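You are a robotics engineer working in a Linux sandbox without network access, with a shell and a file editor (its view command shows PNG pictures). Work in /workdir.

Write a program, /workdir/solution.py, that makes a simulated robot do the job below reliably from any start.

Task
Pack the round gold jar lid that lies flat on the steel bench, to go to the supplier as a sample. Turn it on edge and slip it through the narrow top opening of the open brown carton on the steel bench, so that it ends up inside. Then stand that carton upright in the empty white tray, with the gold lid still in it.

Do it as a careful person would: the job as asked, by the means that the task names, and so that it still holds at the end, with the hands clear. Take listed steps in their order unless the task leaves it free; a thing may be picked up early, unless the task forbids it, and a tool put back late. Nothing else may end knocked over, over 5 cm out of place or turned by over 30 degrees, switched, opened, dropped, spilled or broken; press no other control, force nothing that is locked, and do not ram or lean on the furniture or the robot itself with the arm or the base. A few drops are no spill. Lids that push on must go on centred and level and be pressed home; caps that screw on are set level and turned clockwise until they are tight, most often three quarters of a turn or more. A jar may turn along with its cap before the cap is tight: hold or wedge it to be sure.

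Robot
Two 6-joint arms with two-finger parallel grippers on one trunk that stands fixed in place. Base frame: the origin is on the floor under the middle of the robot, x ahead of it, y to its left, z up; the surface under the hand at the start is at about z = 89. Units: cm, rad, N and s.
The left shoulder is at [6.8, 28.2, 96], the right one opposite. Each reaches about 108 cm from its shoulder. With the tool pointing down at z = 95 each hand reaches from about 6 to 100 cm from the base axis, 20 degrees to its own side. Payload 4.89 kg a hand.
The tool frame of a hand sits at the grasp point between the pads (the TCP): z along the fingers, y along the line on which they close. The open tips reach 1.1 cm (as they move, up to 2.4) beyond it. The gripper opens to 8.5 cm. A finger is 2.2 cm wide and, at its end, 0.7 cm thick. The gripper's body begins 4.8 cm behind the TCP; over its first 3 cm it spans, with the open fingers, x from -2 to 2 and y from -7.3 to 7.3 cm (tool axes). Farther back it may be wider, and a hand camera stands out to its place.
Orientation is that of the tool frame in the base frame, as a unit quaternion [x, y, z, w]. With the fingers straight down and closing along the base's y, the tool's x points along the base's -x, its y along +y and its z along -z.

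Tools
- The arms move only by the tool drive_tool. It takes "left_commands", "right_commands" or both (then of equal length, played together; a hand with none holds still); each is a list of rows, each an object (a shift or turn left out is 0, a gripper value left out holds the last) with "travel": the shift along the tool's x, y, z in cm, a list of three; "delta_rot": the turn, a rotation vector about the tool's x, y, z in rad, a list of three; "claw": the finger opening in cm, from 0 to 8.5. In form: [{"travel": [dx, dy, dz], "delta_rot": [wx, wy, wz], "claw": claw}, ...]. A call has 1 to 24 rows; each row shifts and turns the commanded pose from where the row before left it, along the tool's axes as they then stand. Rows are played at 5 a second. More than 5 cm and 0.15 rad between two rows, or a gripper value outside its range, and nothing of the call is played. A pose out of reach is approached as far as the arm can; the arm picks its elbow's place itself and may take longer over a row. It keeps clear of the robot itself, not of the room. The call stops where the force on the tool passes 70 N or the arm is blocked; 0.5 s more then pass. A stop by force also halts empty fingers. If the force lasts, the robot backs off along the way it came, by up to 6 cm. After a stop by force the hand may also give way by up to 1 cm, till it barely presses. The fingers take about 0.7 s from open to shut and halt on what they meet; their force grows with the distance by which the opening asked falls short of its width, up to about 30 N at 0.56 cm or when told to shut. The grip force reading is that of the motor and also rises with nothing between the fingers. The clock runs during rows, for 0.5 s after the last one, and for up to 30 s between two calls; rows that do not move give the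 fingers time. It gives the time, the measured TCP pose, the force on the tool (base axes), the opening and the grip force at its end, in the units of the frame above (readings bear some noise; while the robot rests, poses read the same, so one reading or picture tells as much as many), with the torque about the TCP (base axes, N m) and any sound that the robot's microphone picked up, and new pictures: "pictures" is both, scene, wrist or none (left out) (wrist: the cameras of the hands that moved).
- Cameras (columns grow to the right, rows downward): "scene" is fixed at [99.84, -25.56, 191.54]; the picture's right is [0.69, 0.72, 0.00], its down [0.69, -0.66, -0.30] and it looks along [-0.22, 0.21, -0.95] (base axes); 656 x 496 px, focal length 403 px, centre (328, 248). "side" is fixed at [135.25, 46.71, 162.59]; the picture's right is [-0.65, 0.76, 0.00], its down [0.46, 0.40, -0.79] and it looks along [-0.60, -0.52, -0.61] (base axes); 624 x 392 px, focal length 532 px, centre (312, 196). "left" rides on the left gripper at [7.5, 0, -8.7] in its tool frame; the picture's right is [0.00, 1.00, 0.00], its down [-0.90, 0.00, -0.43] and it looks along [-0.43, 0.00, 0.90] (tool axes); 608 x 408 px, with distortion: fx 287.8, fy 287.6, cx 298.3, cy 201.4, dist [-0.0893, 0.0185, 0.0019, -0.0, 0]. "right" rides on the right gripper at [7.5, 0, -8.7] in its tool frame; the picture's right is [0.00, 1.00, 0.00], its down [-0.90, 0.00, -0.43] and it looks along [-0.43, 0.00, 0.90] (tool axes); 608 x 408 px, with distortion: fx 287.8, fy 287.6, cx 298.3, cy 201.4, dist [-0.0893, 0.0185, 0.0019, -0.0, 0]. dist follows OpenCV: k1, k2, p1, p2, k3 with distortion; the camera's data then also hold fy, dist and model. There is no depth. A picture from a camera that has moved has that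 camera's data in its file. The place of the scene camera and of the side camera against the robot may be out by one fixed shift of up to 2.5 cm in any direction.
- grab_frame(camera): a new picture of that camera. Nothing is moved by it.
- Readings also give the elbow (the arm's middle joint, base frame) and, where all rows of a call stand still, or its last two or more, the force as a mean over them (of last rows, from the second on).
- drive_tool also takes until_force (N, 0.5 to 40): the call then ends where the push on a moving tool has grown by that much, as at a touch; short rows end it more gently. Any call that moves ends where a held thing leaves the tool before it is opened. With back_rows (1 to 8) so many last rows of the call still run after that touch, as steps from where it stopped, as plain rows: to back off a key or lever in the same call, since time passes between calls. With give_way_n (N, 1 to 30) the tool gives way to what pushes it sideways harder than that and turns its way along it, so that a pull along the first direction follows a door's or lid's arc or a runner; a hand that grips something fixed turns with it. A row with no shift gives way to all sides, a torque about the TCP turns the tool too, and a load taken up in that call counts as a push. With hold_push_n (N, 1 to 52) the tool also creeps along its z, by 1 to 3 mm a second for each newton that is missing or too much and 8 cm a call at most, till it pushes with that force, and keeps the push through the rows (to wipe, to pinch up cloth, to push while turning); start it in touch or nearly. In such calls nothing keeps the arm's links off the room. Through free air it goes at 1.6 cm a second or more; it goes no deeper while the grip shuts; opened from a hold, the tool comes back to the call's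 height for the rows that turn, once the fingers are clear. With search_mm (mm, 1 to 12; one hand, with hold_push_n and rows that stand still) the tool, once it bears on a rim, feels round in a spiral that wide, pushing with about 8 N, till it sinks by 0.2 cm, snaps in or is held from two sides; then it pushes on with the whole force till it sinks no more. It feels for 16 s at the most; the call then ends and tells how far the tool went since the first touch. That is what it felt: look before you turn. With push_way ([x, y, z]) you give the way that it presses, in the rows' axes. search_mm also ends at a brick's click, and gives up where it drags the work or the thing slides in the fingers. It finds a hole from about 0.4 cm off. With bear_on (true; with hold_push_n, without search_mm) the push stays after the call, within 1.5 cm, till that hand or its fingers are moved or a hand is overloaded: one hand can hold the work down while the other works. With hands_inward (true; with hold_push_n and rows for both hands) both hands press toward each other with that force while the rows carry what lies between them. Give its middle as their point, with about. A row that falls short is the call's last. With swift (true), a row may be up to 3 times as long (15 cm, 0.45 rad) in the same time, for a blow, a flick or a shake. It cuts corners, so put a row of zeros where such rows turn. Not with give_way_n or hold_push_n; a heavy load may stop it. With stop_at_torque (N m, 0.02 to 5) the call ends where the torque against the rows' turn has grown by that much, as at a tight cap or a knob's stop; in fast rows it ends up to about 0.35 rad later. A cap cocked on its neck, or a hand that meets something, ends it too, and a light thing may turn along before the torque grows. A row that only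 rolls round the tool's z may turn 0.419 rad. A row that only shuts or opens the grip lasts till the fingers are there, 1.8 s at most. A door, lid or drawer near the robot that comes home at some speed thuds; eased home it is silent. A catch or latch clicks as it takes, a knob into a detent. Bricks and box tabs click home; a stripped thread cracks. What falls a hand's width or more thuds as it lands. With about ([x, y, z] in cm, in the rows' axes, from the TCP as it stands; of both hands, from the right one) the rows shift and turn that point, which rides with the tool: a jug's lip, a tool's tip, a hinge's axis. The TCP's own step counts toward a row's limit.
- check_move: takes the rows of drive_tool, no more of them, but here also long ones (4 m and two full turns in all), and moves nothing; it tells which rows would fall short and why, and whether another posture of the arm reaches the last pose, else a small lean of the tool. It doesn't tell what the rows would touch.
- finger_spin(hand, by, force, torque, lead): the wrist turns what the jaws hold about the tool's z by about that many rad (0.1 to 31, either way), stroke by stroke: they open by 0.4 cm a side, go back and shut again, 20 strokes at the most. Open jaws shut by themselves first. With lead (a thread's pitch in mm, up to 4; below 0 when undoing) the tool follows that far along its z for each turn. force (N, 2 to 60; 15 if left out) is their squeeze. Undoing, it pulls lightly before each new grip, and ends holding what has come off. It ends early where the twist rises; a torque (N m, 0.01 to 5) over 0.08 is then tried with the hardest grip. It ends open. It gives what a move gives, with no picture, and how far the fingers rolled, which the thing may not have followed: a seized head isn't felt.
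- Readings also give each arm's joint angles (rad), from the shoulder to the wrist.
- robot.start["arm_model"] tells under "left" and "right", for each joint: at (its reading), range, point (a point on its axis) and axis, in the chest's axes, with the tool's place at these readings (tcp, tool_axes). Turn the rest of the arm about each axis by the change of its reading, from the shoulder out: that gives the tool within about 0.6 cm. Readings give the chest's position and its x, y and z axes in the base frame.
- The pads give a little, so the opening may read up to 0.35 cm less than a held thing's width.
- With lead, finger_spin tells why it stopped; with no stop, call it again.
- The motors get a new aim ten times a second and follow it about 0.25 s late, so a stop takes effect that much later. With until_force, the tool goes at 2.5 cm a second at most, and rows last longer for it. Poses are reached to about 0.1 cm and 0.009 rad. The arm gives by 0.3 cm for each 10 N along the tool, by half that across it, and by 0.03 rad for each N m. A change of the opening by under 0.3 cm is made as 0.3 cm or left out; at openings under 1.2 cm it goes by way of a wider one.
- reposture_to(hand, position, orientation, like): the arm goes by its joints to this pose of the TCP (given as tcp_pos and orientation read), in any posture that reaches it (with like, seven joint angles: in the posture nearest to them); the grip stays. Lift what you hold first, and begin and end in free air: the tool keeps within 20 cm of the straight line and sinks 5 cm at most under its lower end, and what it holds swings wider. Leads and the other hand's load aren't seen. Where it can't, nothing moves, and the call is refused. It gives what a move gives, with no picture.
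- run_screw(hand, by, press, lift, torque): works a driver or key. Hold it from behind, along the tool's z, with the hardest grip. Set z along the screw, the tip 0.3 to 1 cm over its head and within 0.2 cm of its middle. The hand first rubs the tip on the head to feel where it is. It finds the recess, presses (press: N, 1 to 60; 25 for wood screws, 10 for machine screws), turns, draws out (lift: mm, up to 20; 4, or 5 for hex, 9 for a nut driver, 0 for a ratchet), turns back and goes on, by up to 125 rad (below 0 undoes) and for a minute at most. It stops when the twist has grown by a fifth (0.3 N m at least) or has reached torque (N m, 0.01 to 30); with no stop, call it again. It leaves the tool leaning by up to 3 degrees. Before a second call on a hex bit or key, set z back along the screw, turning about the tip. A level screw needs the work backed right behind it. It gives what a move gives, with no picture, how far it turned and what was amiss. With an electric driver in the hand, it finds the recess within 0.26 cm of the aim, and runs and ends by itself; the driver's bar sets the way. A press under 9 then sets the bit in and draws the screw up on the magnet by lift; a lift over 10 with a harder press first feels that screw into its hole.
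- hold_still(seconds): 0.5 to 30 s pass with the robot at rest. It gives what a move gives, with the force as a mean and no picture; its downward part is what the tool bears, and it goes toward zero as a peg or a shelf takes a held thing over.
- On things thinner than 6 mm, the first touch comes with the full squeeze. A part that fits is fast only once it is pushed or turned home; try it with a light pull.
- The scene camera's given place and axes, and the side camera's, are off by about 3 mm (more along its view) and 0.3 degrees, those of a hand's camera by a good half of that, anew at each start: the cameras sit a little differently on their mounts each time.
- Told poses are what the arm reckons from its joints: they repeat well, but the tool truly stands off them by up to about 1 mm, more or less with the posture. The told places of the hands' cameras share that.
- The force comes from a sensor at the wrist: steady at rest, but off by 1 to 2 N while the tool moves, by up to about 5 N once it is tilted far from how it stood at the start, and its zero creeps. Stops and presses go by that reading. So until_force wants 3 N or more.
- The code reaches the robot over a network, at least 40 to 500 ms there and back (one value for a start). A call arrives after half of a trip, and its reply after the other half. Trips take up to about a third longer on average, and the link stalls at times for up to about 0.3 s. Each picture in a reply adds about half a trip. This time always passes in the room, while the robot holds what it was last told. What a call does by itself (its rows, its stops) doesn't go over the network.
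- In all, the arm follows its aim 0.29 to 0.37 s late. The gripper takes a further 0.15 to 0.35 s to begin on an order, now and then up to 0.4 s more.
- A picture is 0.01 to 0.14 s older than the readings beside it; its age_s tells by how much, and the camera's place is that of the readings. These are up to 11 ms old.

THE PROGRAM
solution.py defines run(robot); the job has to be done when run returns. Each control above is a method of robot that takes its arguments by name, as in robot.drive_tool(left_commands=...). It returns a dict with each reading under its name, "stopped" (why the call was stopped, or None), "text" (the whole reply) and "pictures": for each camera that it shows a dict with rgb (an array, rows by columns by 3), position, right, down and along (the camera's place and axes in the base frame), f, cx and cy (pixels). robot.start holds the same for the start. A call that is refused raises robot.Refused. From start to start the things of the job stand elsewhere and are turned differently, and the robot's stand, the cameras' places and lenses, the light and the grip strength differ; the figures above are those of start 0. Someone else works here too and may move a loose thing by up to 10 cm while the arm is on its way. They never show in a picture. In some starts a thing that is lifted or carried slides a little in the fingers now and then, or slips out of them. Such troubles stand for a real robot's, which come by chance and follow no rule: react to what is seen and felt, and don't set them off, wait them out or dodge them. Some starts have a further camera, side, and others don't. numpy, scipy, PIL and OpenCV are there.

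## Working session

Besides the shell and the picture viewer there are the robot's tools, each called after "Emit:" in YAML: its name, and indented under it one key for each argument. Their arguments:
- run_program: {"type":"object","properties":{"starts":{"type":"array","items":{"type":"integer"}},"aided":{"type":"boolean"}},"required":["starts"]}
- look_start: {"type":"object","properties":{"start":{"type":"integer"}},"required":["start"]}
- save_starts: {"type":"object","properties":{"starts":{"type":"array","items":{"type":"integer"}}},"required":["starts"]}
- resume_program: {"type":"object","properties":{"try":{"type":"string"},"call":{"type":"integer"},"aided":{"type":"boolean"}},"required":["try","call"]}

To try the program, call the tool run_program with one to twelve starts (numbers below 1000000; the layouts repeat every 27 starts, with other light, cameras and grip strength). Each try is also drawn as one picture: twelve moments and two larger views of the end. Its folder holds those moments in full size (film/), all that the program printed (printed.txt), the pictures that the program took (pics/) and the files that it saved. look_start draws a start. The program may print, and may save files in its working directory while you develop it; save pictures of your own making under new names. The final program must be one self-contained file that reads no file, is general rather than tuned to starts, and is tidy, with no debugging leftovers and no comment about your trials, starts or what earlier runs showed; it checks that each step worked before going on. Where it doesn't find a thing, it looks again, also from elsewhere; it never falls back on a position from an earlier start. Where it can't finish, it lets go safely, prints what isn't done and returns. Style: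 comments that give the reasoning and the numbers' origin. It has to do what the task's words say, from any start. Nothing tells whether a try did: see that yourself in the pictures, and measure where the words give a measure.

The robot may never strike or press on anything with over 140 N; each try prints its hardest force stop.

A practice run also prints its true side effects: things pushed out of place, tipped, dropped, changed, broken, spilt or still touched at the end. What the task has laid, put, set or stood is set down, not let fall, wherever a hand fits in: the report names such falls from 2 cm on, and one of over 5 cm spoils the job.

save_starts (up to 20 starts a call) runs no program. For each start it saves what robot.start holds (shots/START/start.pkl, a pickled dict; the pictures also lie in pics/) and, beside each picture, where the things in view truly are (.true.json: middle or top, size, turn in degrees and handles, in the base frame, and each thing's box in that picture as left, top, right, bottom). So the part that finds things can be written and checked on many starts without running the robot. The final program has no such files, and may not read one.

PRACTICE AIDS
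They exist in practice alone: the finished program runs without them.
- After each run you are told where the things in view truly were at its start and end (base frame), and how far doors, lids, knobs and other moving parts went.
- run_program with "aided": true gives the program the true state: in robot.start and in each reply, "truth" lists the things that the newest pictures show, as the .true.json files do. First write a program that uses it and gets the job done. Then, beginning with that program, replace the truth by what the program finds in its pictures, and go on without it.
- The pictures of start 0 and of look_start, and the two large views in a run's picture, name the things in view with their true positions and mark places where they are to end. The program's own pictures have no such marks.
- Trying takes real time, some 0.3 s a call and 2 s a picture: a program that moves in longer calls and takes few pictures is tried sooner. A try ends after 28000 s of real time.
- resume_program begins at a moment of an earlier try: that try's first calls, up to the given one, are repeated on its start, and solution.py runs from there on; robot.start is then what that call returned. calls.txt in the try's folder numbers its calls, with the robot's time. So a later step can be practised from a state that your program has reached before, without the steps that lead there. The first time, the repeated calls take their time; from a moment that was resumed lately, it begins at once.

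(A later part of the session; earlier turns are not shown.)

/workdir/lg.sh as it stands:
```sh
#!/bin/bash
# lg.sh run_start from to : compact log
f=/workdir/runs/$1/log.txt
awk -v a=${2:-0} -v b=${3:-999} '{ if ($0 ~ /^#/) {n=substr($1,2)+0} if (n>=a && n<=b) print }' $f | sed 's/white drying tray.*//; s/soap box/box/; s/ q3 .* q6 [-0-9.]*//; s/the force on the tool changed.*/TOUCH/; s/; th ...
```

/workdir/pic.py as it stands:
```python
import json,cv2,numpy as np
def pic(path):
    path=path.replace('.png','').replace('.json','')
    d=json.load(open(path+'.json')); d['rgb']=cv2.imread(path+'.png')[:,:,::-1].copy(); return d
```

Emit:
run_program:
  starts: [221,213,216,219,212,223]
  aided: true

```text
start 221: the program ran to its end; ended at 160 s after 83 calls; force stops 0; side effects: none; picture: runs/015_start221/film.png
truly, at the start (base frame, cm): lid middle [70.0, 27.3, 89.7], turned -90.0 degrees; box top [63.3, 7.8, 89.4], turned 20.0 degrees; soap box middle [63.3, 7.8, 94.0], turned 20.0 degrees; white drying tray top [89.7, -22.7, 89.4], turned 173.0 degrees; soap box flap middle [62.1, 11.0, 100.7], turned to 135.0 degrees (shut 0.0, open 135.0); batch card middle [64.0, -36.0, 89.0], turned -87.0 degrees
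truly, at the end (base frame, cm): lid middle [86.6, -22.3, 92.2], turned 131.0 degrees; box top [86.5, -22.4, 89.8], turned 21.0 degrees; soap box middle [86.5, -22.4, 94.4], turned 21.0 degrees; white drying tray top [89.7, -22.7, 89.4], turned 173.0 degrees; batch card middle [64.0, -36.0, 89.0], turned -87.0 degrees
truly, parts that move: soap box flap turns from 0 (shut) to 135 (open) degrees: 135 at the start, 135 to 135 on the way, 135 at the end; soap cutter handle turns from 0 (shut) to 74 (open) degrees: 74 at the start, 74 to 74 on the way, 74 at the end; eleventh wire peg turns from 0 (shut) to 360 (open) degrees: -0 at the start, -0 to -0 on the way, -0 at the end; ninth wire peg turns from 0 (shut) to 360 (open) degrees: 0 at the start, 0 to 0 on the way, 0 at the end
Setback: things are not where they should be to take the lid
Done: the lid is in the carton, which stands in the tray.

start 213: the program ran to its end; ended at 169 s after 88 calls; force stops 0; side effects: none; picture: runs/015_start213/film.png
truly, at the start (base frame, cm): lid middle [65.0, 23.5, 89.7], turned -90.0 degrees; box top [48.6, 20.6, 89.4], turned -136.0 degrees; soap box middle [48.6, 20.6, 94.0], turned -136.0 degrees; white drying tray top [84.7, -31.3, 89.4], turned -3.0 degrees; soap box flap middle [51.0, 18.1, 100.7], turned to 135.0 degrees (shut 0.0, open 135.0); batch card middle [59.0, -36.0, 89.0], turned -87.0 degrees; soap cutter handle middle [91.4, 50.0, 104.9], turned to 74.0 degrees (shut 0.0, open 74.0); tenth wire peg middle [99.1, 38.0, 113.8], turned to -0.0 degrees (shut 0.0, open 360.0); ninth wire peg middle [99.1, 40.9, 113.8], turned to 0.0 degrees (shut 0.0, open 360.0); eleventh wire peg middle [99.1, 35.2, 113.8], turned to -0.0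 degrees (shut 0.0, open 360.0); eighth wire peg middle [99.1, 43.7, 113.8], turned to -0.0 degrees (shut 0.0, open 360.0); seventh wire peg middle [99.1, 46.6, 113.8], turned to -0.0 degrees (shut 0.0, open 360.0); sixth wire peg middle [99.1, 49.5, 113.8], turned to 0.0 degrees (shut 0.0, open 360.0); fifth wire peg middle [99.1, 52.3, 113.8], turned to 0.0 degrees (shut 0.0, open 360.0); drying tray middle [84.7, -31.3, 90.1], turned -3.0 degrees; fourth wire peg middle [99.1, 55.2, 113.8], turned to -0.0 degrees (shut 0.0, open 360.0)
truly, at the end (base frame, cm): lid middle [83.9, -31.5, 92.2], turned -141.0 degrees; soap box middle [83.8, -31.1, 94.4], turned -140.0 degrees; white drying tray top [84.7, -31.3, 89.4], turned -3.0 degrees; batch card middle [59.0, -36.0, 89.0], turned -87.0 degrees; soap box flap middle [86.0, -33.8, 101.1], turned to 135.0 degrees (shut 0.0, open 135.0); soap cutter handle middle [91.4, 50.0, 104.9], turned to 74.0 degrees (shut 0.0, open 74.0)
truly, parts that move: soap box flap turns from 0 (shut) to 135 (open) degrees: 135 at the start, 135 to 135 on the way, 135 at the end; soap cutter handle turns from 0 (shut) to 74 (open) degrees: 74 at the start, 74 to 74 on the way, 74 at the end; tenth wire peg turns from 0 (shut) to 360 (open) degrees: -0 at the start, -0 to -0 on the way, -0 at the end; ninth wire peg turns from 0 (shut) to 360 (open) degrees: 0 at the start, 0 to 0 on the way, 0 at the end; eleventh wire peg turns from 0 (shut) to 360 (open) degrees: -0 at the start, -0 to -0 on the way, -0 at the end; eighth wire peg turns from 0 (shut) to 360 (open) degrees: -0 at the start, -0 to -0 on the way, -0 at the end; seventh wire peg turns from 0 (shut) to 360 (open) degrees: -0 at the start, -0 to -0 on the way, -0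 at the end; sixth wire peg turns from 0 (shut) to 360 (open) degrees: 0 at the start, 0 to 0 on the way, 0 at the end
Setback: the tray has been moved
Done: the lid is in the carton, which stands in the tray.

start 216: the program ran to its end; ended at 140 s after 79 calls; force stops 0; side effects: none; picture: runs/015_start216/film.png
truly, at the start (base frame, cm): lid middle [78.9, 20.0, 89.7], turned -90.0 degrees; box top [84.3, 10.1, 89.4], turned 89.0 degrees; soap box middle [84.3, 10.1, 94.0], turned 89.0 degrees; white drying tray top [96.0, -18.8, 89.4], turned -19.0 degrees; batch card middle [69.0, -36.0, 89.0], turned -87.0 degrees; soap box flap middle [80.8, 10.1, 100.7], turned to 135.0 degrees (shut 0.0, open 135.0)
truly, at the end (base frame, cm): lid middle [88.5, -11.7, 92.2], turned 158.0 degrees; box top [88.4, -11.5, 89.8], turned -141.0 degrees; soap box middle [88.4, -11.5, 94.4], turned -141.0 degrees; white drying tray top [96.0, -18.8, 89.4], turned -19.0 degrees; batch card middle [69.0, -36.0, 89.0], turned -87.0 degrees
truly, parts that move: soap box flap turns from 0 (shut) to 135 (open) degrees: 135 at the start, 135 to 135 on the way, 135 at the end; eleventh wire peg turns from 0 (shut) to 360 (open) degrees: -0 at the start, -0 to -0 on the way, -0 at the end; tenth wire peg turns from 0 (shut) to 360 (open) degrees: -0 at the start, -0 to -0 on the way, -0 at the end; ninth wire peg turns from 0 (shut) to 360 (open) degrees: 0 at the start, 0 to 0 on the way, 0 at the end; eighth wire peg turns from 0 (shut) to 360 (open) degrees: -0 at the start, -0 to -0 on the way, -0 at the end; soap cutter handle turns from 0 (shut) to 74 (open) degrees: 74 at the start, 74 to 74 on the way, 74 at the end; seventh wire peg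 turns from 0 (shut) to 360 (open) degrees: -0 at the start, -0 to -0 on the way, -0 at the end; sixth wire peg turns from 0 (shut) to 360 (open) degrees: 0 at the start, 0 to 0 on the way, 0 at the end
Done: the lid is in the carton, which stands in the tray.

start 219: the program ran to its end; ended at 120 s after 65 calls; force stops 0; side effects: none; picture: runs/015_start219/film.png
truly, at the start (base frame, cm): lid middle [78.2, 25.0, 89.7], turned -90.0 degrees; box top [62.1, 6.0, 89.4], turned -122.0 degrees; soap box middle [62.1, 6.0, 94.0], turned -122.0 degrees; white drying tray top [96.6, -27.7, 89.4], turned -41.0 degrees; batch card middle [69.0, -31.0, 89.0], turned -87.0 degrees; soap box flap middle [65.1, 4.2, 100.7], turned to 135.0 degrees (shut 0.0, open 135.0)
truly, at the end (base frame, cm): lid middle [93.1, -26.8, 92.1], turned 59.0 degrees; box top [93.7, -26.0, 89.8], turned -121.0 degrees; soap box middle [93.7, -26.0, 94.4], turned -121.0 degrees; batch card middle [69.0, -31.0, 89.0], turned -87.0 degrees
truly, parts that move: soap box flap turns from 0 (shut) to 135 (open) degrees: 135 at the start, 135 to 135 on the way, 135 at the end; soap cutter handle turns from 0 (shut) to 74 (open) degrees: 74 at the start, 74 to 74 on the way, 74 at the end
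Done: the lid is in the carton, which stands in the tray.

start 212: the program ran to its end; ended at 131 s after 74 calls; force stops 0; side effects: none; picture: runs/015_start212/film.png
truly, at the start (base frame, cm): lid middle [65.0, 28.5, 89.7], turned -90.0 degrees; box top [52.7, 29.0, 89.4], turned -151.0 degrees; soap box middle [52.7, 29.0, 94.0], turned -151.0 degrees; white drying tray top [79.1, -4.1, 89.4], turned 76.0 degrees; soap box flap middle [54.4, 26.0, 100.7], turned to 135.0 degrees (shut 0.0, open 135.0); drying tray middle [79.1, -4.1, 90.1], turned 76.0 degrees; batch card middle [59.0, -31.0, 89.0], turned -87.0 degrees
truly, at the end (base frame, cm): lid middle [77.4, -7.6, 92.2], turned 29.0 degrees; box top [78.0, -7.4, 89.8], turned -150.0 degrees; soap box middle [78.0, -7.4, 94.4], turned -150.0 degrees; white drying tray top [79.1, -4.1, 89.4], turned 76.0 degrees; batch card middle [59.0, -31.0, 89.0], turned -87.0 degrees
truly, parts that move: soap box flap turns from 0 (shut) to 135 (open) degrees: 135 at the start, 135 to 135 on the way, 135 at the end; soap cutter handle turns from 0 (shut) to 74 (open) degrees: 74 at the start, 74 to 74 on the way, 74 at the end; eleventh wire peg turns from 0 (shut) to 360 (open) degrees: -0 at the start, -0 to -0 on the way, -0 at the end; tenth wire peg turns from 0 (shut) to 360 (open) degrees: -0 at the start, -0 to -0 on the way, -0 at the end; ninth wire peg turns from 0 (shut) to 360 (open) degrees: 0 at the start, 0 to 0 on the way, 0 at the end; eighth wire peg turns from 0 (shut) to 360 (open) degrees: -0 at the start, -0 to -0 on the way, -0 at the end; seventh wire peg turns from 0 (shut) to 360 (open) degrees: -0 at the start, -0 to -0 on the way, -0 at the end
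Setback: the left hand did not arrive: out of reach
Done: the lid is in the carton, which stands in the tray.

start 223: the program ran to its end; ended at 297 s after 161 calls; force stops 0; side effects: cutter arm was changed; picture: runs/015_start223/film.png
truly, at the start (base frame, cm): lid middle [71.2, 20.0, 89.7], turned -90.0 degrees; box top [65.1, -3.2, 89.4], turned -89.0 degrees; soap box middle [65.1, -3.2, 94.0], turned -89.0 degrees; white drying tray top [91.7, -21.5, 89.4], turned 122.0 degrees; soap box flap middle [68.6, -3.1, 100.7], turned to 135.0 degrees (shut 0.0, open 135.0); batch card middle [69.0, -36.0, 89.0], turned -87.0 degrees
truly, at the end (base frame, cm): lid middle [68.0, 18.3, 89.7], turned -56.0 degrees; box top [65.1, -3.2, 89.4], turned -89.0 degrees; soap box middle [65.1, -3.2, 94.0], turned -89.0 degrees; white drying tray top [91.7, -21.5, 89.4], turned 122.0 degrees; soap box flap middle [68.6, -3.1, 100.7], turned to 135.0 degrees (shut 0.0, open 135.0); batch card middle [69.0, -36.0, 89.0], turned -87.0 degrees; soap cutter handle middle [103.2, 49.9, 105.3], turned to 65.8 degrees (shut 0.0, open 74.0); eleventh wire peg middle [112.2, 35.1, 113.0], turned to -0.0 degrees (shut 0.0, open 360.0)
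truly, parts that move: soap box flap turns from 0 (shut) to 135 (open) degrees: 135 at the start, 135 to 135 on the way, 135 at the end; soap cutter handle turns from 0 (shut) to 74 (open) degrees: 74 at the start, 65.8 to 74 on the way, 65.8 at the end; eleventh wire peg turns from 0 (shut) to 360 (open) degrees: -0 at the start, -0 to -0 on the way, -0 at the end; tenth wire peg turns from 0 (shut) to 360 (open) degrees: -0 at the start, -0 to -0 on the way, -0 at the end
Setback: the left hand did not arrive: stopped in row 10 (left hand): the held thing left the tool; the commanded pose is now the measured one
Setback: the left hand did not arrive: stopped in row 13 (left hand): the held thing left the tool; the commanded pose is now the measured one
Setback: the left hand did not arrive: stopped in row 1 (left hand): the held thing left the tool; the commanded pose is now the measured one
Setback: the left hand did not arrive: stopped in row 17 (left hand): the held thing left the tool; the commanded pose is now the measured one
Setback: the left hand did not arrive: stopped in row 4 (left hand): the arm was blocked (hand on something outside); the commanded pose is now the measured one
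Setback: the left hand did not arrive: stopped in row 4 (left hand): the arm was blocked (hand on something outside); the commanded pose is now the measured one
Setback: the left hand did not arrive: stopped in row 6 (left hand): the arm was blocked; the commanded pose is now the measured one
Setback: the left hand did not arrive: out of reach
The hands could not be cleared: the left hand did not arrive: out of reach
Not done: the lid is not in the carton, and the carton does not stand in the tray.
```

```bash
cd /workdir && ./lg.sh 015_start223 0 200 | grep -v find_tray | cut -c1-150
```

```text
#1 t2.2 left n7 p[53.93, 44.96, 127.98] o8.53 g0.1 F[-0.3, 0.5, -0.2]   
#2 t4.5 right n7 p[54.02, -44.97, 128.02] o8.53 g0.0 F[-0.9, 1.0, 0.2]   
#3 pic scene lid: [71.2, 20.0, 89.7] y-90.0 t0 box: [65.1, -3.2, 94.0] y-89.0 t0 
#4 pic right lid: [71.2, 20.0, 89.7] y-90.0 t0 box: [65.1, -3.2, 94.0] y-89.0 t0 
#5 pic left lid: [71.2, 20.0, 89.7] y-90.0 t0 box: [65.1, -3.2, 94.0] y-89.0 t0 
#6 pic side lid: [71.2, 20.0, 89.7] y-90.0 t0 box: [65.1, -3.2, 94.0] y-89.0 t0 
    find_cutter (232, [102.0, 23.0, 90.0], [115.0, 38.0, 113.0])
    find_carton [65.88, -3.06, 99.0] y-89 f0.63 gold 0.00 err [0.78, 0.14]
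    find_lid [72.1, 20.45, 89.0] err [0.9, 0.45]
@@ shake before lid_shows_in_carton
>> look into the carton 86 ('right', 'ease 3.5')
#7 t10.9 right n11 p[57.01, -0.46, 108.16] o8.53 g0.1 F[0.4, -0.6, 0.6]   
#8 pic right lid: [71.2, 20.0, 89.7] y-90.0 t0 box: [65.1, -3.2, 94.0] y-89.0 t0 
    find_carton [65.14, -3.18, 99.0] y-89 f0.64 gold 0.00 err [0.04, 0.02]
>> look into the carton 75 ('right', 'ease 3.5')
#9 t12.9 right n2 p[65.15, 2.85, 108.35] o8.53 g0.1 F[0.1, -0.5, -0.6]   
#10 pic right lid: [71.2, 20.0, 89.7] y-90.0 t0 box: [65.1, -3.2, 94.0] y-89.0 t0 
    find_carton [65.12, -3.18, 99.0] y-89 f0.62 gold 0.00 err [0.02, 0.02]
@@ shake before take_flat_lid
>> take the lid 22 ('left', 'yaw 3.8', 'foot [66.3, 28.0, 89.0]', 'turn 0.0', 'pitch 0.0', 'ease 3.5')
#11 t17.4 right n12 p[54.17, -44.93, 128.09] o8.53 g0.0 F[-0.6, 1.1, 0.0]   
#12 t21.1 left n14 p[69.74, 30.46, 99.18] o7.05 g0.1 F[-1.4, 0.3, 2.0]   
#13 pic left lid: [71.2, 20.0, 89.7] y-90.0 t0 box: [65.1, -3.2, 94.0] y-89.0 t0 
    find_lid [71.39, 19.75, 89.0] err [0.19, -0.25]
>> take the lid 18 ('left', 'yaw 4.0', 'foot [71.4, 19.8, 89.0]', 'turn 0.0', 'pitch 0.0', 'ease 3.5')
#14 t23.2 left n3 p[73.85, 23.0, 99.11] o7.05 g0.0 F[-0.9, 1.0, 1.2]   
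#15 pic left lid: [71.2, 20.0, 89.7] y-90.0 t0 box: [65.1, -3.2, 94.0] y-89.0 t0 
    find_lid [71.39, 20.0, 89.0] err [0.19, 0.0]
#16 t25.2 left n3 p[72.07, 20.83, 93.21] o7.05 g0.0 F[-1.0, 0.9, 1.9]   
#17 pic left lid: [71.2, 20.0, 89.7] y-90.0 t0 box: [65.1, -3.2, 94.0] y-89.0 t0 
    find_lid [71.44, 20.0, 89.0] err [0.24, 0.0]
#18 pic scene lid: [71.2, 20.0, 89.7] y-90.0 t0 box: [65.1, -3.2, 94.0] y-89.0 t0 
#19 pic scene lid: [71.2, 20.0, 89.7] y-90.0 t0 box: [65.1, -3.2, 94.0] y-89.0 t0 
    find_carton [65.87, -3.05, 99.0] y-89 f0.64 gold 0.00 err [0.77, 0.15]
#20 t29.0 left n4 p[72.18, 20.9, 91.59] o7.05 g0.1 F[-1.4, 0.9, 1.8]   
#21 t31.3 left n8 p[72.11, 20.86, 90.74] o7.05 g0.2 F[-1.0, 0.6, 2.3]  stopped in row 8 (left hand): TOUCH
#22 t32.4 left n1 p[72.1, 20.85, 91.03] o7.05 g0.0 F[-0.6, 1.0, 1.2]   
#23 t34.5 left n3 p[72.11, 20.85, 91.04] o4.72 g24.4 F[-1.0, 1.2, 1.1]   
#24 t39.1 left n18 p[70.52, 18.7, 94.05] o4.72 g24.2 F[-0.3, 0.3, 0.0]   
#25 t41.2 left n9 p[70.54, 18.68, 92.59] o4.72 g23.9 F[-0.5, 0.4, 0.8]  stopped in row 7 (left hand): TOUCH
#26 t43.1 left n3 p[70.54, 18.68, 92.59] o5.75 g0.0 F[-0.6, 0.2, 0.1]   
#27 t45.2 left n6 p[71.32, 19.7, 91.59] o5.75 g0.1 F[-0.4, -0.1, 0.4]   
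#28 pic left lid: [71.0, 19.9, 91.4] y-38.0 t90 box: [65.1, -3.2, 94.0] y-89.0 t0 
    find_lid_on_edge [71.26, 19.59, 89.0] shift 0.20 true [0.12, -0.4, 2.4]
#29 t46.8 left n1 p[71.3, 19.57, 91.48] o5.75 g0.1 F[-0.2, 0.0, 0.2]   
#30 t49.4 left n3 p[71.3, 19.56, 91.49] o4.65 g29.2 F[-0.5, -0.1, -0.1]   
#31 t51.0 left n4 p[71.25, 19.61, 97.54] o4.65 g29.4 F[-0.5, -0.1, -0.2]   
@@ shake before put_lid_in
>> put the lid in 2 ('left', 'side -1.0', 'pitch 0.0', 'ease 3.5')
#32 t54.1 left n19 p[68.4, 9.94, 108.36] o3.55 g0.0 F[0.2, 0.6, -0.1] thud stopped in row 10 (left hand): the held thing left the tool
!! SETBACK the left hand did not arrive: stopped in row 10 (left hand): the held thing left the tool
#33 pic scene lid: [74.6, 17.7, 89.7] y-49.0 t180 box: [65.1, -3.2, 94.0] y-89.0 t0 
    find_carton [65.87, -3.06, 99.0] y-89 f0.62 gold 0.00 err [0.77, 0.14]
#34 t57.8 left n10 p[54.07, 44.97, 127.97] o3.85 g0.2 F[0.0, 0.7, -0.2]   
#35 pic scene lid: [74.6, 17.7, 89.7] y-49.0 t180 box: [65.1, -3.2, 94.0] y-89.0 t0 
#36 pic right lid: [74.6, 17.7, 89.7] y-49.0 t180 box: [65.1, -3.2, 94.0] y-89.0 t0 
#37 pic left lid: [74.6, 17.7, 89.7] y-49.0 t180 box: [65.1, -3.2, 94.0] y-89.0 t0 
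#38 pic side lid: [74.6, 17.7, 89.7] y-49.0 t180 box: [65.1, -3.2, 94.0] y-89.0 t0 
    find_cutter (46, [102.0, 23.0, 90.0], [112.0, 35.0, 96.0])
    find_carton [65.89, -3.06, 99.0] y-89 f0.63 gold 0.00 err [0.79, 0.14]
    find_lid [75.55, 18.0, 89.0] err [0.95, 0.3]
>> look into the carton 73 ('right', 'ease 3.5')
#39 t65.4 right n13 p[62.78, 2.21, 108.08] o8.53 g0.1 F[0.1, -0.1, 0.6]   
#40 pic right lid: [74.6, 17.7, 89.7] y-49.0 t180 box: [65.1, -3.2, 94.0] y-89.0 t0 
    find_carton [65.1, -3.16, 99.0] y-89 f0.63 gold 0.00 err [-0.0, 0.04]
>> take the lid 16 ('left', 'yaw 4.6', 'foot [75.6, 18.0, 89.0]', 'turn 0.0', 'pitch 0.0', 'ease 3.5')
#41 t70.2 right n13 p[53.98, -45.1, 127.72] o8.53 g0.0 F[-0.4, 0.8, 0.6]   
#42 t74.9 left n19 p[75.9, 22.07, 99.2] o7.05 g0.1 F[-1.1, 1.8, 0.7]   
#43 pic left lid: [74.6, 17.7, 89.7] y-49.0 t180 box: [65.1, -3.2, 94.0] y-89.0 t0 
    find_lid [74.8, 17.7, 89.0] err [0.2, 0.0]
#44 t76.8 left n3 p[74.93, 18.77, 93.16] o7.05 g0.0 F[-0.8, 1.9, 0.9]   
#45 pic left lid: [74.6, 17.7, 89.7] y-49.0 t180 box: [65.1, -3.2, 94.0] y-89.0 t0 
    find_lid [74.8, 17.8, 89.0] err [0.2, 0.1]
#46 pic scene lid: [74.6, 17.7, 89.7] y-49.0 t180 box: [65.1, -3.2, 94.0] y-89.0 t0 
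#47 pic scene lid: [74.6, 17.7, 89.7] y-49.0 t180 box: [65.1, -3.2, 94.0] y-89.0 t0 
    find_carton [65.9, -3.08, 99.0] y-89 f0.64 gold 0.00 err [0.8, 0.12]
#48 t80.4 left n4 p[74.88, 18.85, 91.54] o7.05 g0.1 F[-1.2, 1.8, 0.8]   
#49 t82.6 left n7 p[74.94, 18.92, 90.75] o7.08 g0.3 F[-1.1, 2.0, 2.3]  stopped in row 7 (left hand): TOUCH
#50 t83.7 left n1 p[74.89, 18.84, 91.03] o7.05 g0.0 F[-0.9, 1.9, 0.0]   
#51 t86.2 left n3 p[74.89, 18.84, 91.03] o4.67 g29.4 F[-0.9, 1.6, 0.3]   
#52 t90.7 left n18 p[75.4, 16.62, 94.01] o4.67 g29.9 F[-0.4, 0.0, 0.0]   
#53 t93.1 left n9 p[75.37, 16.61, 92.47] o4.67 g29.5 F[-0.3, -0.1, 0.7]  stopped in row 8 (left hand): TOUCH
#54 t95.0 left n3 p[75.37, 16.6, 92.47] o5.67 g0.1 F[-0.5, 0.2, 0.3]   
#55 t97.1 left n6 p[75.59, 18.01, 91.52] o5.67 g0.1 F[-0.5, 0.3, 0.1]   
#56 pic left lid: [75.4, 17.9, 91.4] y-5.0 t90 box: [65.1, -3.2, 94.0] y-89.0 t0 
    find_lid_on_edge [75.53, 17.8, 89.0] shift 0.20 true [0.12, -0.14, 2.4]
#57 t98.7 left n1 p[75.52, 17.78, 91.5] o5.67 g0.0 F[-0.5, 0.2, 0.0]   
#58 t101.3 left n3 p[75.51, 17.78, 91.5] o4.65 g29.5 F[-0.2, 0.5, 0.1]   
#59 t103.0 left n4 p[75.47, 17.75, 97.56] o4.65 g29.4 F[-0.3, 0.2, -0.2]   
>> put the lid in 2 ('left', 'side -1.0', 'pitch 0.0', 'ease 3.5')
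#60 t106.2 left n18 p[69.85, 6.54, 108.33] o3.85 g0.1 F[0.1, 0.6, -0.4] thud stopped in row 13 (left hand): the held thing left the tool
!! SETBACK the left hand did not arrive: stopped in row 13 (left hand): the held thing left the tool
#61 pic scene lid: [63.0, 3.9, 89.7] y-42.0 t0 box: [65.1, -3.2, 94.0] y-89.0 t0 
    find_carton [65.87, -3.06, 99.0] y-89 f0.63 gold 0.00 err [0.77, 0.14]
#62 t110.0 left n11 p[53.97, 44.97, 127.93] o3.85 g0.0 F[-0.3, 0.7, -0.4]   
#63 pic scene lid: [63.0, 3.9, 89.7] y-42.0 t0 box: [65.1, -3.2, 94.0] y-89.0 t0 
#64 pic right lid: [63.0, 3.9, 89.7] y-42.0 t0 box: [65.1, -3.2, 94.0] y-89.0 t0 
#65 pic left lid: [63.0, 3.9, 89.7] y-42.0 t0 box: [65.1, -3.2, 94.0] y-89.0 t0 
#66 pic side lid: [63.0, 3.9, 89.7] y-42.0 t0 box: [65.1, -3.2, 94.0] y-89.0 t0 
    find_cutter (43, [102.0, 23.0, 90.0], [112.0, 35.0, 96.0])
    find_carton [65.87, -3.04, 99.0] y-89 f0.63 gold 0.00 err [0.77, 0.16]
    find_lid [63.7, 4.2, 89.0] err [0.7, 0.3]
>> look into the carton 73 ('right', 'ease 3.5')
#67 t116.8 right n12 p[67.47, 2.82, 108.07] o8.53 g0.1 F[0.7, -0.4, 0.5]   
#68 pic right lid: [63.0, 3.9, 89.7] y-42.0 t0 box: [65.1, -3.2, 94.0] y-89.0 t0 
    find_carton [65.18, -3.24, 99.0] y-88 f0.59 gold 0.00 err [0.08, -0.04]
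>> take the lid 10 ('left', 'yaw 4.5', 'foot [66.1, 13.9, 89.0]', 'turn -0.7', 'pitch 0.0', 'ease 1.5')
#69 t121.3 right n12 p[53.97, -44.98, 128.11] o8.53 g0.1 F[-0.7, 0.8, 0.0]   
#70 t125.9 left n18 p[64.65, 8.15, 98.97] o7.05 g0.0 F[-0.5, 2.1, 0.9]   
#71 pic left lid: [63.0, 3.9, 89.7] y-42.0 t0 box: [65.1, -3.2, 94.0] y-89.0 t0 
    find_lid [63.2, 3.95, 89.0] err [0.2, 0.05]
#72 t127.9 left n3 p[63.48, 5.07, 93.22] o7.05 g0.0 F[-0.8, 2.1, 0.8]   
#73 pic left lid: [63.0, 3.9, 89.7] y-42.0 t0 box: [65.1, -3.2, 94.0] y-89.0 t0 
    find_lid [63.25, 4.0, 89.0] err [0.25, 0.1]
#74 pic scene lid: [63.0, 3.9, 89.7] y-42.0 t0 box: [65.1, -3.2, 94.0] y-89.0 t0 
#75 pic scene lid: [63.0, 3.9, 89.7] y-42.0 t0 box: [65.1, -3.2, 94.0] y-89.0 t0 
    find_carton [65.83, -3.11, 99.0] y-89 f0.63 gold 0.00 err [0.73, 0.09]
#76 t131.6 left n4 p[63.55, 5.01, 91.54] o7.05 g0.2 F[-0.6, 2.1, 0.6]   
#77 t133.7 left n7 p[63.49, 5.08, 90.75] o7.05 g0.3 F[-0.8, 1.4, 2.0]  stopped in row 7 (left hand): TOUCH
#78 t134.8 left n1 p[63.5, 5.07, 91.03] o7.05 g0.0 F[-1.0, 2.0, 0.2]   
#79 t137.6 left n3 p[63.5, 5.07, 91.03] o4.72 g29.5 F[-1.0, 1.7, 0.4]   
#80 t143.3 left n24 p[65.87, 13.63, 94.55] o4.6 g1.4 F[0.1, 0.3, 0.5]   
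#81 t144.3 left n6 p[65.79, 13.66, 94.54] o3.8 g0.1 F[-0.1, 0.3, -0.2]  stopped in row 1 (left hand): the held thing left the tool
!! SETBACK the left hand did not arrive: stopped in row 1 (left hand): the held thing left the tool
#82 pic scene lid: [67.0, 16.6, 89.7] y-54.0 t0 box: [65.1, -3.2, 94.0] y-89.0 t0 
    find_carton [65.83, -3.11, 99.0] y-89 f0.61 gold 0.00 err [0.73, 0.09]
#83 t147.2 left n3 p[65.78, 13.67, 94.52] o8.53 g0.1 F[0.3, 0.3, 0.6]   
#84 t148.9 left n4 p[65.78, 13.68, 101.53] o8.53 g0.1 F[0.2, 0.4, -0.5]   
#85 t151.8 left n10 p[54.01, 44.95, 127.91] o8.53 g0.1 F[-0.5, 1.0, -1.0]   
#86 pic scene lid: [67.0, 16.6, 89.7] y-54.0 t0 box: [65.1, -3.2, 94.0] y-89.0 t0 
#87 pic right lid: [67.0, 16.6, 89.7] y-54.0 t0 box: [65.1, -3.2, 94.0] y-89.0 t0 
#88 pic left lid: [67.0, 16.6, 89.7] y-54.0 t0 box: [65.1, -3.2, 94.0] y-89.0 t0 
#89 pic side lid: [67.0, 16.6, 89.7] y-54.0 t0 box: [65.1, -3.2, 94.0] y-89.0 t0 
    find_cutter (259, [102.0, 23.0, 90.0], [115.0, 40.0, 113.0])
    find_carton [65.88, -3.06, 99.0] y-89 f0.64 gold 0.00 err [0.78, 0.14]
    find_lid [66.95, 16.3, 89.0] err [-0.05, -0.3]
>> look into the carton 73 ('right', 'ease 3.5')
#90 t158.7 right n15 p[63.62, -0.83, 106.83] o8.53 g0.0 F[0.6, 0.3, 0.8]   
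#91 pic right lid: [67.0, 16.6, 89.7] y-54.0 t0 box: [65.1, -3.2, 94.0] y-89.0 t0 
    find_carton [65.03, -3.16, 99.0] y-89 f0.64 gold 0.00 err [-0.07, 0.04]
>> take the lid 31 ('left', 'yaw 4.5', 'foot [67.0, 16.3, 89.0]', 'turn -0.7', 'pitch 0.0', 'ease 3.5')
#92 t163.9 right n15 p[54.08, -45.09, 127.93] o8.53 g0.1 F[-0.9, 0.9, 0.1]   
#93 t168.4 left n18 p[67.81, 20.26, 99.19] o7.05 g0.0 F[-1.2, 1.6, 0.8]   
#94 pic left lid: [67.0, 16.6, 89.7] y-54.0 t0 box: [65.1, -3.2, 94.0] y-89.0 t0 
    find_lid [67.15, 16.65, 89.0] err [0.15, 0.05]
#95 t170.4 left n3 p[67.41, 17.66, 93.17] o7.05 g0.1 F[-0.8, 1.9, 0.9]   
#96 pic left lid: [67.0, 16.6, 89.7] y-54.0 t0 box: [65.1, -3.2, 94.0] y-89.0 t0 
    find_lid [67.2, 16.75, 89.0] err [0.2, 0.15]
#97 pic scene lid: [67.0, 16.6, 89.7] y-54.0 t0 box: [65.1, -3.2, 94.0] y-89.0 t0 
#98 pic scene lid: [67.0, 16.6, 89.7] y-54.0 t0 box: [65.1, -3.2, 94.0] y-89.0 t0 
    find_carton [65.88, -3.06, 99.0] y-89 f0.65 gold 0.00 err [0.78, 0.14]
#99 t173.9 left n4 p[67.49, 17.86, 91.53] o7.05 g0.1 F[-1.0, 1.5, 1.1]   
#100 t176.1 left n7 p[67.47, 17.83, 90.74] o7.05 g0.3 F[-0.7, 2.1, 2.1]  stopped in row 7 (left hand): TOUCH
#101 t177.2 left n1 p[67.46, 17.81, 91.06] o7.05 g0.0 F[-0.9, 2.1, 0.4]   
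#102 t180.0 left n3 p[67.46, 17.81, 91.07] o4.67 g29.2 F[-0.9, 1.5, 0.5]   
#103 t184.1 left n24 p[66.79, 16.14, 94.63] o3.55 g0.0 F[-0.5, 0.5, 0.2]  stopped in row 17 (left hand): the held thing left the tool
!! SETBACK the left hand did not arrive: stopped in row 17 (left hand): the held thing left the tool
#104 pic scene lid: [68.0, 18.3, 89.7] y-56.0 t0 box: [65.1, -3.2, 94.0] y-89.0 t0 
    find_carton [65.88, -3.07, 99.0] y-89 f0.63 gold 0.00 err [0.78, 0.13]
#105 t187.2 left n3 p[66.8, 16.14, 94.63] o8.53 g0.2 F[-0.4, 0.2, 0.1]   
#106 t188.9 left n4 p[66.8, 16.13, 101.61] o8.53 g0.0 F[0.0, 0.5, -0.5]   
#107 t192.0 left n11 p[54.14, 44.91, 128.08] o8.53 g0.0 F[0.0, 1.2, -0.6]   
#108 pic scene lid: [68.0, 18.3, 89.7] y-56.0 t0 box: [65.1, -3.2, 94.0] y-89.0 t0 
#109 pic right lid: [68.0, 18.3, 89.7] y-56.0 t0 box: [65.1, -3.2, 94.0] y-89.0 t0 
#110 pic left lid: [68.0, 18.3, 89.7] y-56.0 t0 box: [65.1, -3.2, 94.0] y-89.0 t0 
#111 pic side lid: [68.0, 18.3, 89.7] y-56.0 t0 box: [65.1, -3.2, 94.0] y-89.0 t0 
    find_cutter (237, [102.0, 23.0, 90.0], [115.0, 38.0, 113.0])
    find_carton [65.87, -3.07, 99.0] y-89 f0.64 gold 0.00 err [0.77, 0.13]
    find_lid [67.85, 17.95, 89.0] err [-0.15, -0.35]
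>> look into the carton 73 ('left', 'ease 3.5')
#112 t199.1 left n13 p[64.22, -8.97, 108.13] o8.53 g0.0 F[-0.4, 0.5, -0.2]   
#113 pic left lid: [68.0, 18.3, 89.7] y-56.0 t0 box: [65.1, -3.2, 94.0] y-89.0 t0 
    find_carton [64.96, -3.15, 99.0] y-89 f0.64 gold 0.00 err [-0.14, 0.05]
>> take the lid 28 ('left', 'yaw 3.8', 'foot [67.9, 18.0, 89.0]', 'turn 0.0', 'pitch 0.0', 'ease 3.5')
#114 t205.9 left n24 p[59.86, 24.13, 108.03] o7.05 g0.1 F[-0.8, 0.4, 1.6]   
#115 t208.7 left n4 p[70.32, 20.86, 101.51] o7.05 g0.2 F[-0.7, 0.9, 1.0]  stopped in row 4 (left hand): the arm was blocked (hand on something outside
!! SETBACK the left hand did not arrive: stopped in row 4 (left hand): the arm was blocked (hand on something outside)
#116 pic scene lid: [68.0, 18.3, 89.7] y-56.0 t0 box: [65.1, -3.2, 94.0] y-89.0 t0 
    find_carton [65.88, -3.05, 99.0] y-90 f0.64 gold 0.00 err [0.78, 0.15]
#117 t211.4 left n3 p[70.31, 20.87, 101.51] o8.53 g0.0 F[-0.9, 0.4, 0.8]   
#118 t213.1 left n4 p[70.26, 20.87, 108.49] o8.53 g0.0 F[-1.3, 0.7, 0.1]   
#119 t216.8 left n14 p[54.0, 44.88, 128.03] o8.53 g0.1 F[-0.4, 0.7, -0.5]   
#120 pic scene lid: [68.0, 18.3, 89.7] y-56.0 t0 box: [65.1, -3.2, 94.0] y-89.0 t0 
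#121 pic right lid: [68.0, 18.3, 89.7] y-56.0 t0 box: [65.1, -3.2, 94.0] y-89.0 t0 
#122 pic left lid: [68.0, 18.3, 89.7] y-56.0 t0 box: [65.1, -3.2, 94.0] y-89.0 t0 
#123 pic side lid: [68.0, 18.3, 89.7] y-56.0 t0 box: [65.1, -3.2, 94.0] y-89.0 t0 
    find_cutter (253, [102.0, 23.0, 90.0], [115.0, 37.0, 113.0])
    find_carton [65.87, -3.05, 99.0] y-89 f0.64 gold 0.00 err [0.77, 0.15]
    find_lid [67.9, 18.0, 89.0] err [-0.1, -0.3]
>> look into the carton 73 ('left', 'ease 3.5')
#124 t224.6 left n13 p[64.39, -8.95, 108.37] o8.53 g0.1 F[0.3, 0.2, -0.5]   
#125 pic left lid: [68.0, 18.3, 89.7] y-56.0 t0 box: [65.1, -3.2, 94.0] y-89.0 t0 
    find_carton [65.0, -3.18, 99.0] y-88 f0.62 gold 0.00 err [-0.1, 0.02]
>> take the lid 29 ('left', 'yaw 3.8', 'foot [67.9, 18.0, 89.0]', 'turn 0.0', 'pitch 0.0', 'ease 3.5')
#126 t231.9 left n24 p[59.92, 24.18, 108.37] o7.05 g0.0 F[-1.2, 0.5, 1.4]   
#127 t233.7 left n4 p[70.18, 20.85, 100.35] o7.05 g0.1 F[-0.8, 0.9, 1.4]  stopped in row 4 (left hand): the arm was blocked (hand on something outside
!! SETBACK the left hand did not arrive: stopped in row 4 (left hand): the arm was blocked (hand on something outside)
#128 pic scene lid: [68.0, 18.3, 89.7] y-56.0 t0 box: [65.1, -3.2, 94.0] y-89.0 t0 
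    find_carton [65.89, -3.04, 99.0] y-90 f0.64 gold 0.00 err [0.79, 0.16]
#129 t236.3 left n3 p[70.15, 20.83, 100.36] o8.53 g0.0 F[-1.5, 1.0, 1.0]   
#130 t238.0 left n4 p[70.11, 20.83, 107.35] o8.53 g0.2 F[-1.0, 0.5, 0.6]   
#131 t241.7 left n14 p[54.03, 45.05, 127.89] o8.53 g0.1 F[-0.2, 0.6, -0.8]   
#132 pic scene lid: [68.0, 18.3, 89.7] y-56.0 t0 box: [65.1, -3.2, 94.0] y-89.0 t0 
#133 pic right lid: [68.0, 18.3, 89.7] y-56.0 t0 box: [65.1, -3.2, 94.0] y-89.0 t0 
#134 pic left lid: [68.0, 18.3, 89.7] y-56.0 t0 box: [65.1, -3.2, 94.0] y-89.0 t0 
#135 pic side lid: [68.0, 18.3, 89.7] y-56.0 t0 box: [65.1, -3.2, 94.0] y-89.0 t0 
    find_cutter (256, [102.0, 23.0, 90.0], [115.0, 37.0, 113.0])
    find_carton [65.88, -3.05, 99.0] y-90 f0.64 gold 0.00 err [0.78, 0.15]
    find_lid [67.85, 17.95, 89.0] err [-0.15, -0.35]
>> look into the carton 73 ('left', 'ease 3.5')
#136 t250.1 left n16 p[63.76, -5.17, 106.65] o8.53 g0.3 F[-0.5, 0.6, -0.6]   
#137 pic left lid: [68.0, 18.3, 89.7] y-56.0 t0 box: [65.1, -3.2, 94.0] y-89.0 t0 
    find_carton [65.01, -3.17, 99.0] y-89 f0.64 gold 0.00 err [-0.09, 0.03]
>> take the lid 28 ('left', 'yaw 3.9', 'foot [67.9, 18.0, 89.0]', 'turn 0.0', 'pitch 0.44', 'ease 3.5')
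#138 t256.9 left n24 p[58.49, 20.15, 106.56] o7.05 g0.0 F[-0.4, 0.2, 0.0]   
#139 t260.6 left n14 p[70.73, 20.8, 99.22] o7.05 g0.1 F[-1.4, 1.0, 1.0]   
#140 pic left lid: [68.0, 18.3, 89.7] y-56.0 t0 box: [65.1, -3.2, 94.0] y-89.0 t0 
    find_lid [68.15, 18.25, 89.0] err [0.15, -0.05]
#141 t262.6 left n3 p[68.96, 19.07, 93.21] o7.05 g0.0 F[-1.0, 0.9, 1.3]   
#142 pic left lid: [68.0, 18.3, 89.7] y-56.0 t0 box: [65.1, -3.2, 94.0] y-89.0 t0 
    find_lid [68.2, 18.3, 89.0] err [0.2, 0.0]
#143 pic scene lid: [68.0, 18.3, 89.7] y-56.0 t0 box: [65.1, -3.2, 94.0] y-89.0 t0 
#144 pic scene lid: [68.0, 18.3, 89.7] y-56.0 t0 box: [65.1, -3.2, 94.0] y-89.0 t0 
    find_carton [65.86, -3.06, 99.0] y-89 f0.63 gold 0.00 err [0.76, 0.14]
#145 t266.2 left n4 p[69.01, 19.06, 91.65] o7.05 g0.0 F[-1.0, 0.8, 0.9]   
#146 t268.1 left n8 p[69.12, 19.13, 90.82] o7.05 g0.1 F[-1.5, 1.4, 1.2]  stopped in row 6 (left hand): the arm was blocked
!! SETBACK the left hand did not arrive: stopped in row 6 (left hand): the arm was blocked
#147 pic scene lid: [68.0, 18.3, 89.7] y-56.0 t0 box: [65.1, -3.2, 94.0] y-89.0 t0 
    find_carton [65.88, -3.05, 99.0] y-90 f0.64 gold 0.00 err [0.78, 0.15]
#148 t270.7 left n3 p[69.08, 19.14, 91.01] o8.53 g0.1 F[-1.2, 0.7, 0.9]   
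#149 t272.4 left n4 p[69.1, 19.15, 98.03] o8.53 g0.1 F[-1.1, 1.5, 0.8]   
#150 t276.3 left n15 p[54.0, 44.87, 128.07] o8.53 g0.0 F[0.0, 1.2, -0.9]   
#151 pic scene lid: [68.0, 18.3, 89.7] y-56.0 t0 box: [65.1, -3.2, 94.0] y-89.0 t0 
#152 pic right lid: [68.0, 18.3, 89.7] y-56.0 t0 box: [65.1, -3.2, 94.0] y-89.0 t0 
#153 pic left lid: [68.0, 18.3, 89.7] y-56.0 t0 box: [65.1, -3.2, 94.0] y-89.0 t0 
#154 pic side lid: [68.0, 18.3, 89.7] y-56.0 t0 box: [65.1, -3.2, 94.0] y-89.0 t0 
    find_cutter (263, [103.0, 23.0, 90.0], [115.0, 37.0, 113.0])
    find_carton [65.88, -3.05, 99.0] y-89 f0.63 gold 0.00 err [0.78, 0.15]
    find_lid [67.9, 18.0, 89.0] err [-0.1, -0.3]
>> look into the carton 73 ('left', 'ease 3.5')
#155 t284.0 left n13 p[64.27, -8.97, 108.18] o8.53 g0.0 F[-0.1, 0.3, -0.2]   
#156 pic left lid: [68.0, 18.3, 89.7] y-56.0 t0 box: [65.1, -3.2, 94.0] y-89.0 t0 
    find_carton [65.0, -3.18, 99.0] y-88 f0.61 gold 0.00 err [-0.1, 0.02]
>> take the lid 28 ('left', 'yaw 3.8', 'foot [67.9, 18.0, 89.0]', 'turn 0.0', 'pitch 0.0', 'ease 3.5')
#157 t290.9 left n24 p[59.83, 24.17, 108.22] o7.05 g0.1 F[-1.6, 0.4, 1.0]   
#158 t292.6 left n4 p[71.23, 20.8, 100.35] o7.05 g0.0 F[-1.6, 0.6, 0.9]   
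!! SETBACK the left hand did not arrive: out of reach
#159 pic scene lid: [68.0, 18.3, 89.7] y-56.0 t0 box: [65.1, -3.2, 94.0] y-89.0 t0 
    find_carton [65.88, -3.07, 99.0] y-89 f0.63 gold 0.00 err [0.78, 0.13]
#160 t295.1 left n3 p[71.25, 20.77, 100.33] o8.53 g0.1 F[-1.2, 0.4, 1.0]   
#161 t297.1 left n4 p[71.3, 20.47, 105.45] o8.53 g0.1 F[-1.4, 0.8, 1.2]   SHORT: time: 297.1
left_tcp_pos: [71.3, 20.47, 105.45]
left_orientation: [-0.272, 0.823, -0.149, -0.476]
left_wrist_force: [-1.4, 0.8, 1.2]
left_moment: [0.05, -0.19, 0.18]
left_opening: 8.53
left_grasp_force: 0.1
left_joint angles: [-0.049, 1.182, 0.0, 0.031, 0.248, 1.082, 0.328]
left_elbow: [45.31, 43.2,
!! SETBACK the left hand did not arrive: out of reach
```

View /workdir/runs/015_start223/film.png

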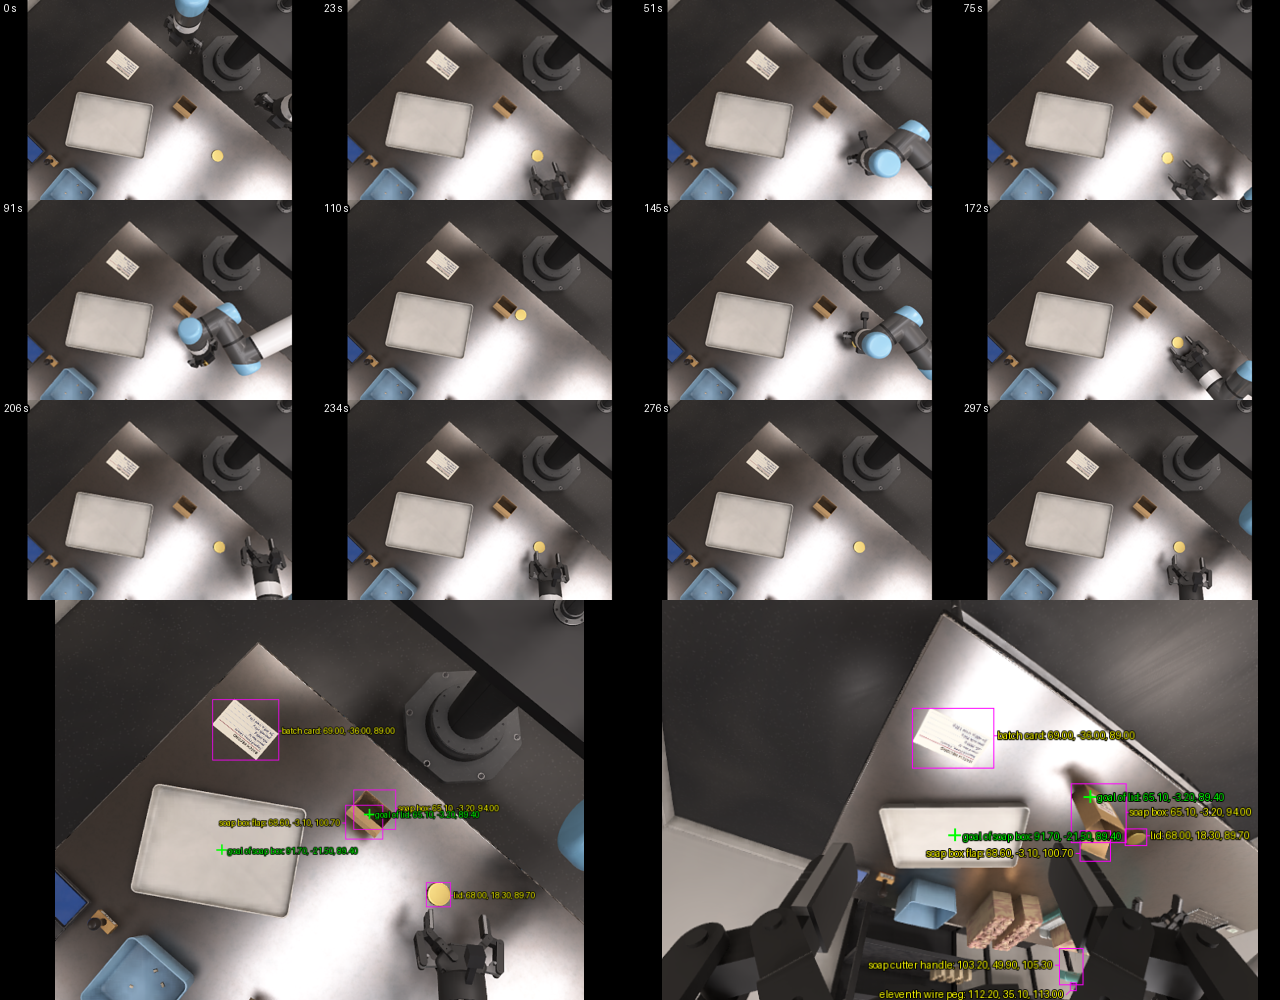

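```bash
cd /workdir && ls runs/015_start223 runs/015_start223/pics | head -60; cat data.py; cat ov.py | head -40; cat t13.py | head -40
```

```text
runs/015_start223:
calls.txt
cutter111.npy
cutter123.npy
cutter135.npy
cutter154.npy
cutter38.npy
cutter6.npy
cutter66.npy
cutter89.npy
film
film.png
log.txt
pics
printed.txt
solution.py

runs/015_start223/pics:
000_left.json
000_left.png
000_right.json
000_right.png
000_scene.json
000_scene.png
000_side.json
000_side.png
003_scene.json
003_scene.png
004_right.json
004_right.png
005_left.json
005_left.png
006_side.json
006_side.png
009_right.json
009_right.png
011_right.json
011_right.png
015_left.json
015_left.png
018_left.json
018_left.png
020_left.json
020_left.png
021_scene.json
021_scene.png
022_scene.json
022_scene.png
034_left.json
034_left.png
040_scene.json
040_scene.png
042_scene.json
042_scene.png
043_right.json
043_right.png
044_left.json
044_left.png
045_side.json
045_side.png
import json,glob,pickle,numpy as np,os
def load(i):
    T={}
    for f in glob.glob(f'/workdir/shots/{i}/pics/*.true.json'):
        for t in json.load(open(f))['things']: T[t['name']]=t
    return pickle.load(open(f'/workdir/shots/{i}/start.pkl','rb')),T
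import sys,glob,re,os
from final import *
from pic import pic
def pics(run):
    """(png path, log line) for each picture in order"""
    files=sorted(f for f in glob.glob(f'{run}/pics/*.png') if not os.path.basename(f).startswith('000'))
    lines=[l for l in open(f'{run}/log.txt') if re.match(r'#\d+ pic',l)]
    return {int(re.match(r'#(\d+)',l)[1]):(f,l) for f,l in zip(files,lines)}
def true(line,name):
    m=re.search(name+r': (\[.*?\]) y(\S+) t(\S+)',line)
    return m and (np.array(eval(m[1])),float(m[2]),m[3])
def image(p):
    rgb=p['rgb']
    if 'dist' in p: rgb=cv2.undistort(rgb,np.array([[p['f'],0,p['cx']],[0,p['fy'],p['cy']],[0,0,1]]),np.array(p['dist'],float))
    return rgb[:,:,::-1].copy()
def crop(im,v,centre,half,size=500,marks=()):
    c=v.pixel(centre); h=half*v.focal/length(centre-v.position); S=size/2/h
    M=np.array([[S,0,size/2-S*c[0]],[0,S,size/2-S*c[1]]]); o=cv2.warpAffine(im,M,(size,size),flags=cv2.INTER_CUBIC)
    for P,col in marks:
        for q in v.pixel(P): cv2.circle(o,tuple(np.rint(M@[*q,1]).astype(int)),1,col,-1)
    return o
def sheet(ims,cols,out='v/a.png'):
    while len(ims)%cols: ims.append(ims[0]*0)
    cv2.imwrite(out,np.vstack([np.hstack(ims[i:i+cols]) for i in range(0,len(ims),cols)]))
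from ov import *
from multiprocessing import Pool
def cands(view):
    top = BENCH + LID_HEIGHT - 0.1; radii, tangents = circle(32); ring = radii * (LID_RADIUS - 0.05)
    area = grid(np.arange(*WORK_X, 0.5), np.arange(*WORK_Y, 0.5), [top]); spots = area[view.shows(area)]
    if not len(spots): return []
    wide = view.widened_edges(0.2, spots[length(spots - view.position).argmin()])
    rough = view.on_edges(spots[:, None] + ring[::2], tangents[::2], wide).mean(1); o=[]
    for _ in range(6):
        spot = spots[rough.argmax()]; rough[length(spots - spot) < LID_RADIUS] = 0
        spot, fit = climb(lambda s: view.on_edges(s[:, None] + ring, tangents).mean(1), spot, (0.2, 0.2, 0), 3)
        o.append((spot,fit,gold_near(view, spot, radii)))
    return o
def do(a):
    run,n,f,l=a; v=View(pic(f)); T=true(l,'lid'); R=[]
    for s,fit,g in cands(v):
        ok=bool(T and T[0][2]<90 and length((s-T[0])[:2])<3.2)
        if T and T[0][2]>90 and (T[0][2]>93 or v.doubt<1): continue
        R.append((run[-3:],n,l.split()[2],ok,fit,g,*s[:2]))
    return R
if __name__=='__main__':
    J=[(run,n,f,l) for run in sorted(glob.glob('runs/009*')+glob.glob('runs/011*')) for n,(f,l) in pics(run).items()]
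    R=sum(Pool(os.cpu_count()).map(do,J),[]); import pickle; pickle.dump(R,open('lidc.pkl','wb'))
    print(len(J),os.cpu_count())
    t=[r for r in R if r[3]]; f=[r for r in R if not r[3]]
    F=lambda r:'%s#%d %s f%.2f g%.2f (%.0f,%.0f)'%(r[0],r[1],r[2],*r[4:])
    print('true worst gold',*map(F,sorted([r for r in t if r[4]>.38],key=lambda r:r[5])[:8]),sep='\n ')
    print('true worst fit',*map(F,sorted([r for r in t if r[5]>.03],key=lambda r:r[4])[:5]),sep='\n ')
    print('false best fit',*map(F,sorted(f,key=lambda r:-r[4])[:6]),sep='\n ')
    print('false best gold',*map(F,sorted([r for r in f if r[4]>.3],key=lambda r:-r[5])[:6]),sep='\n ')
```

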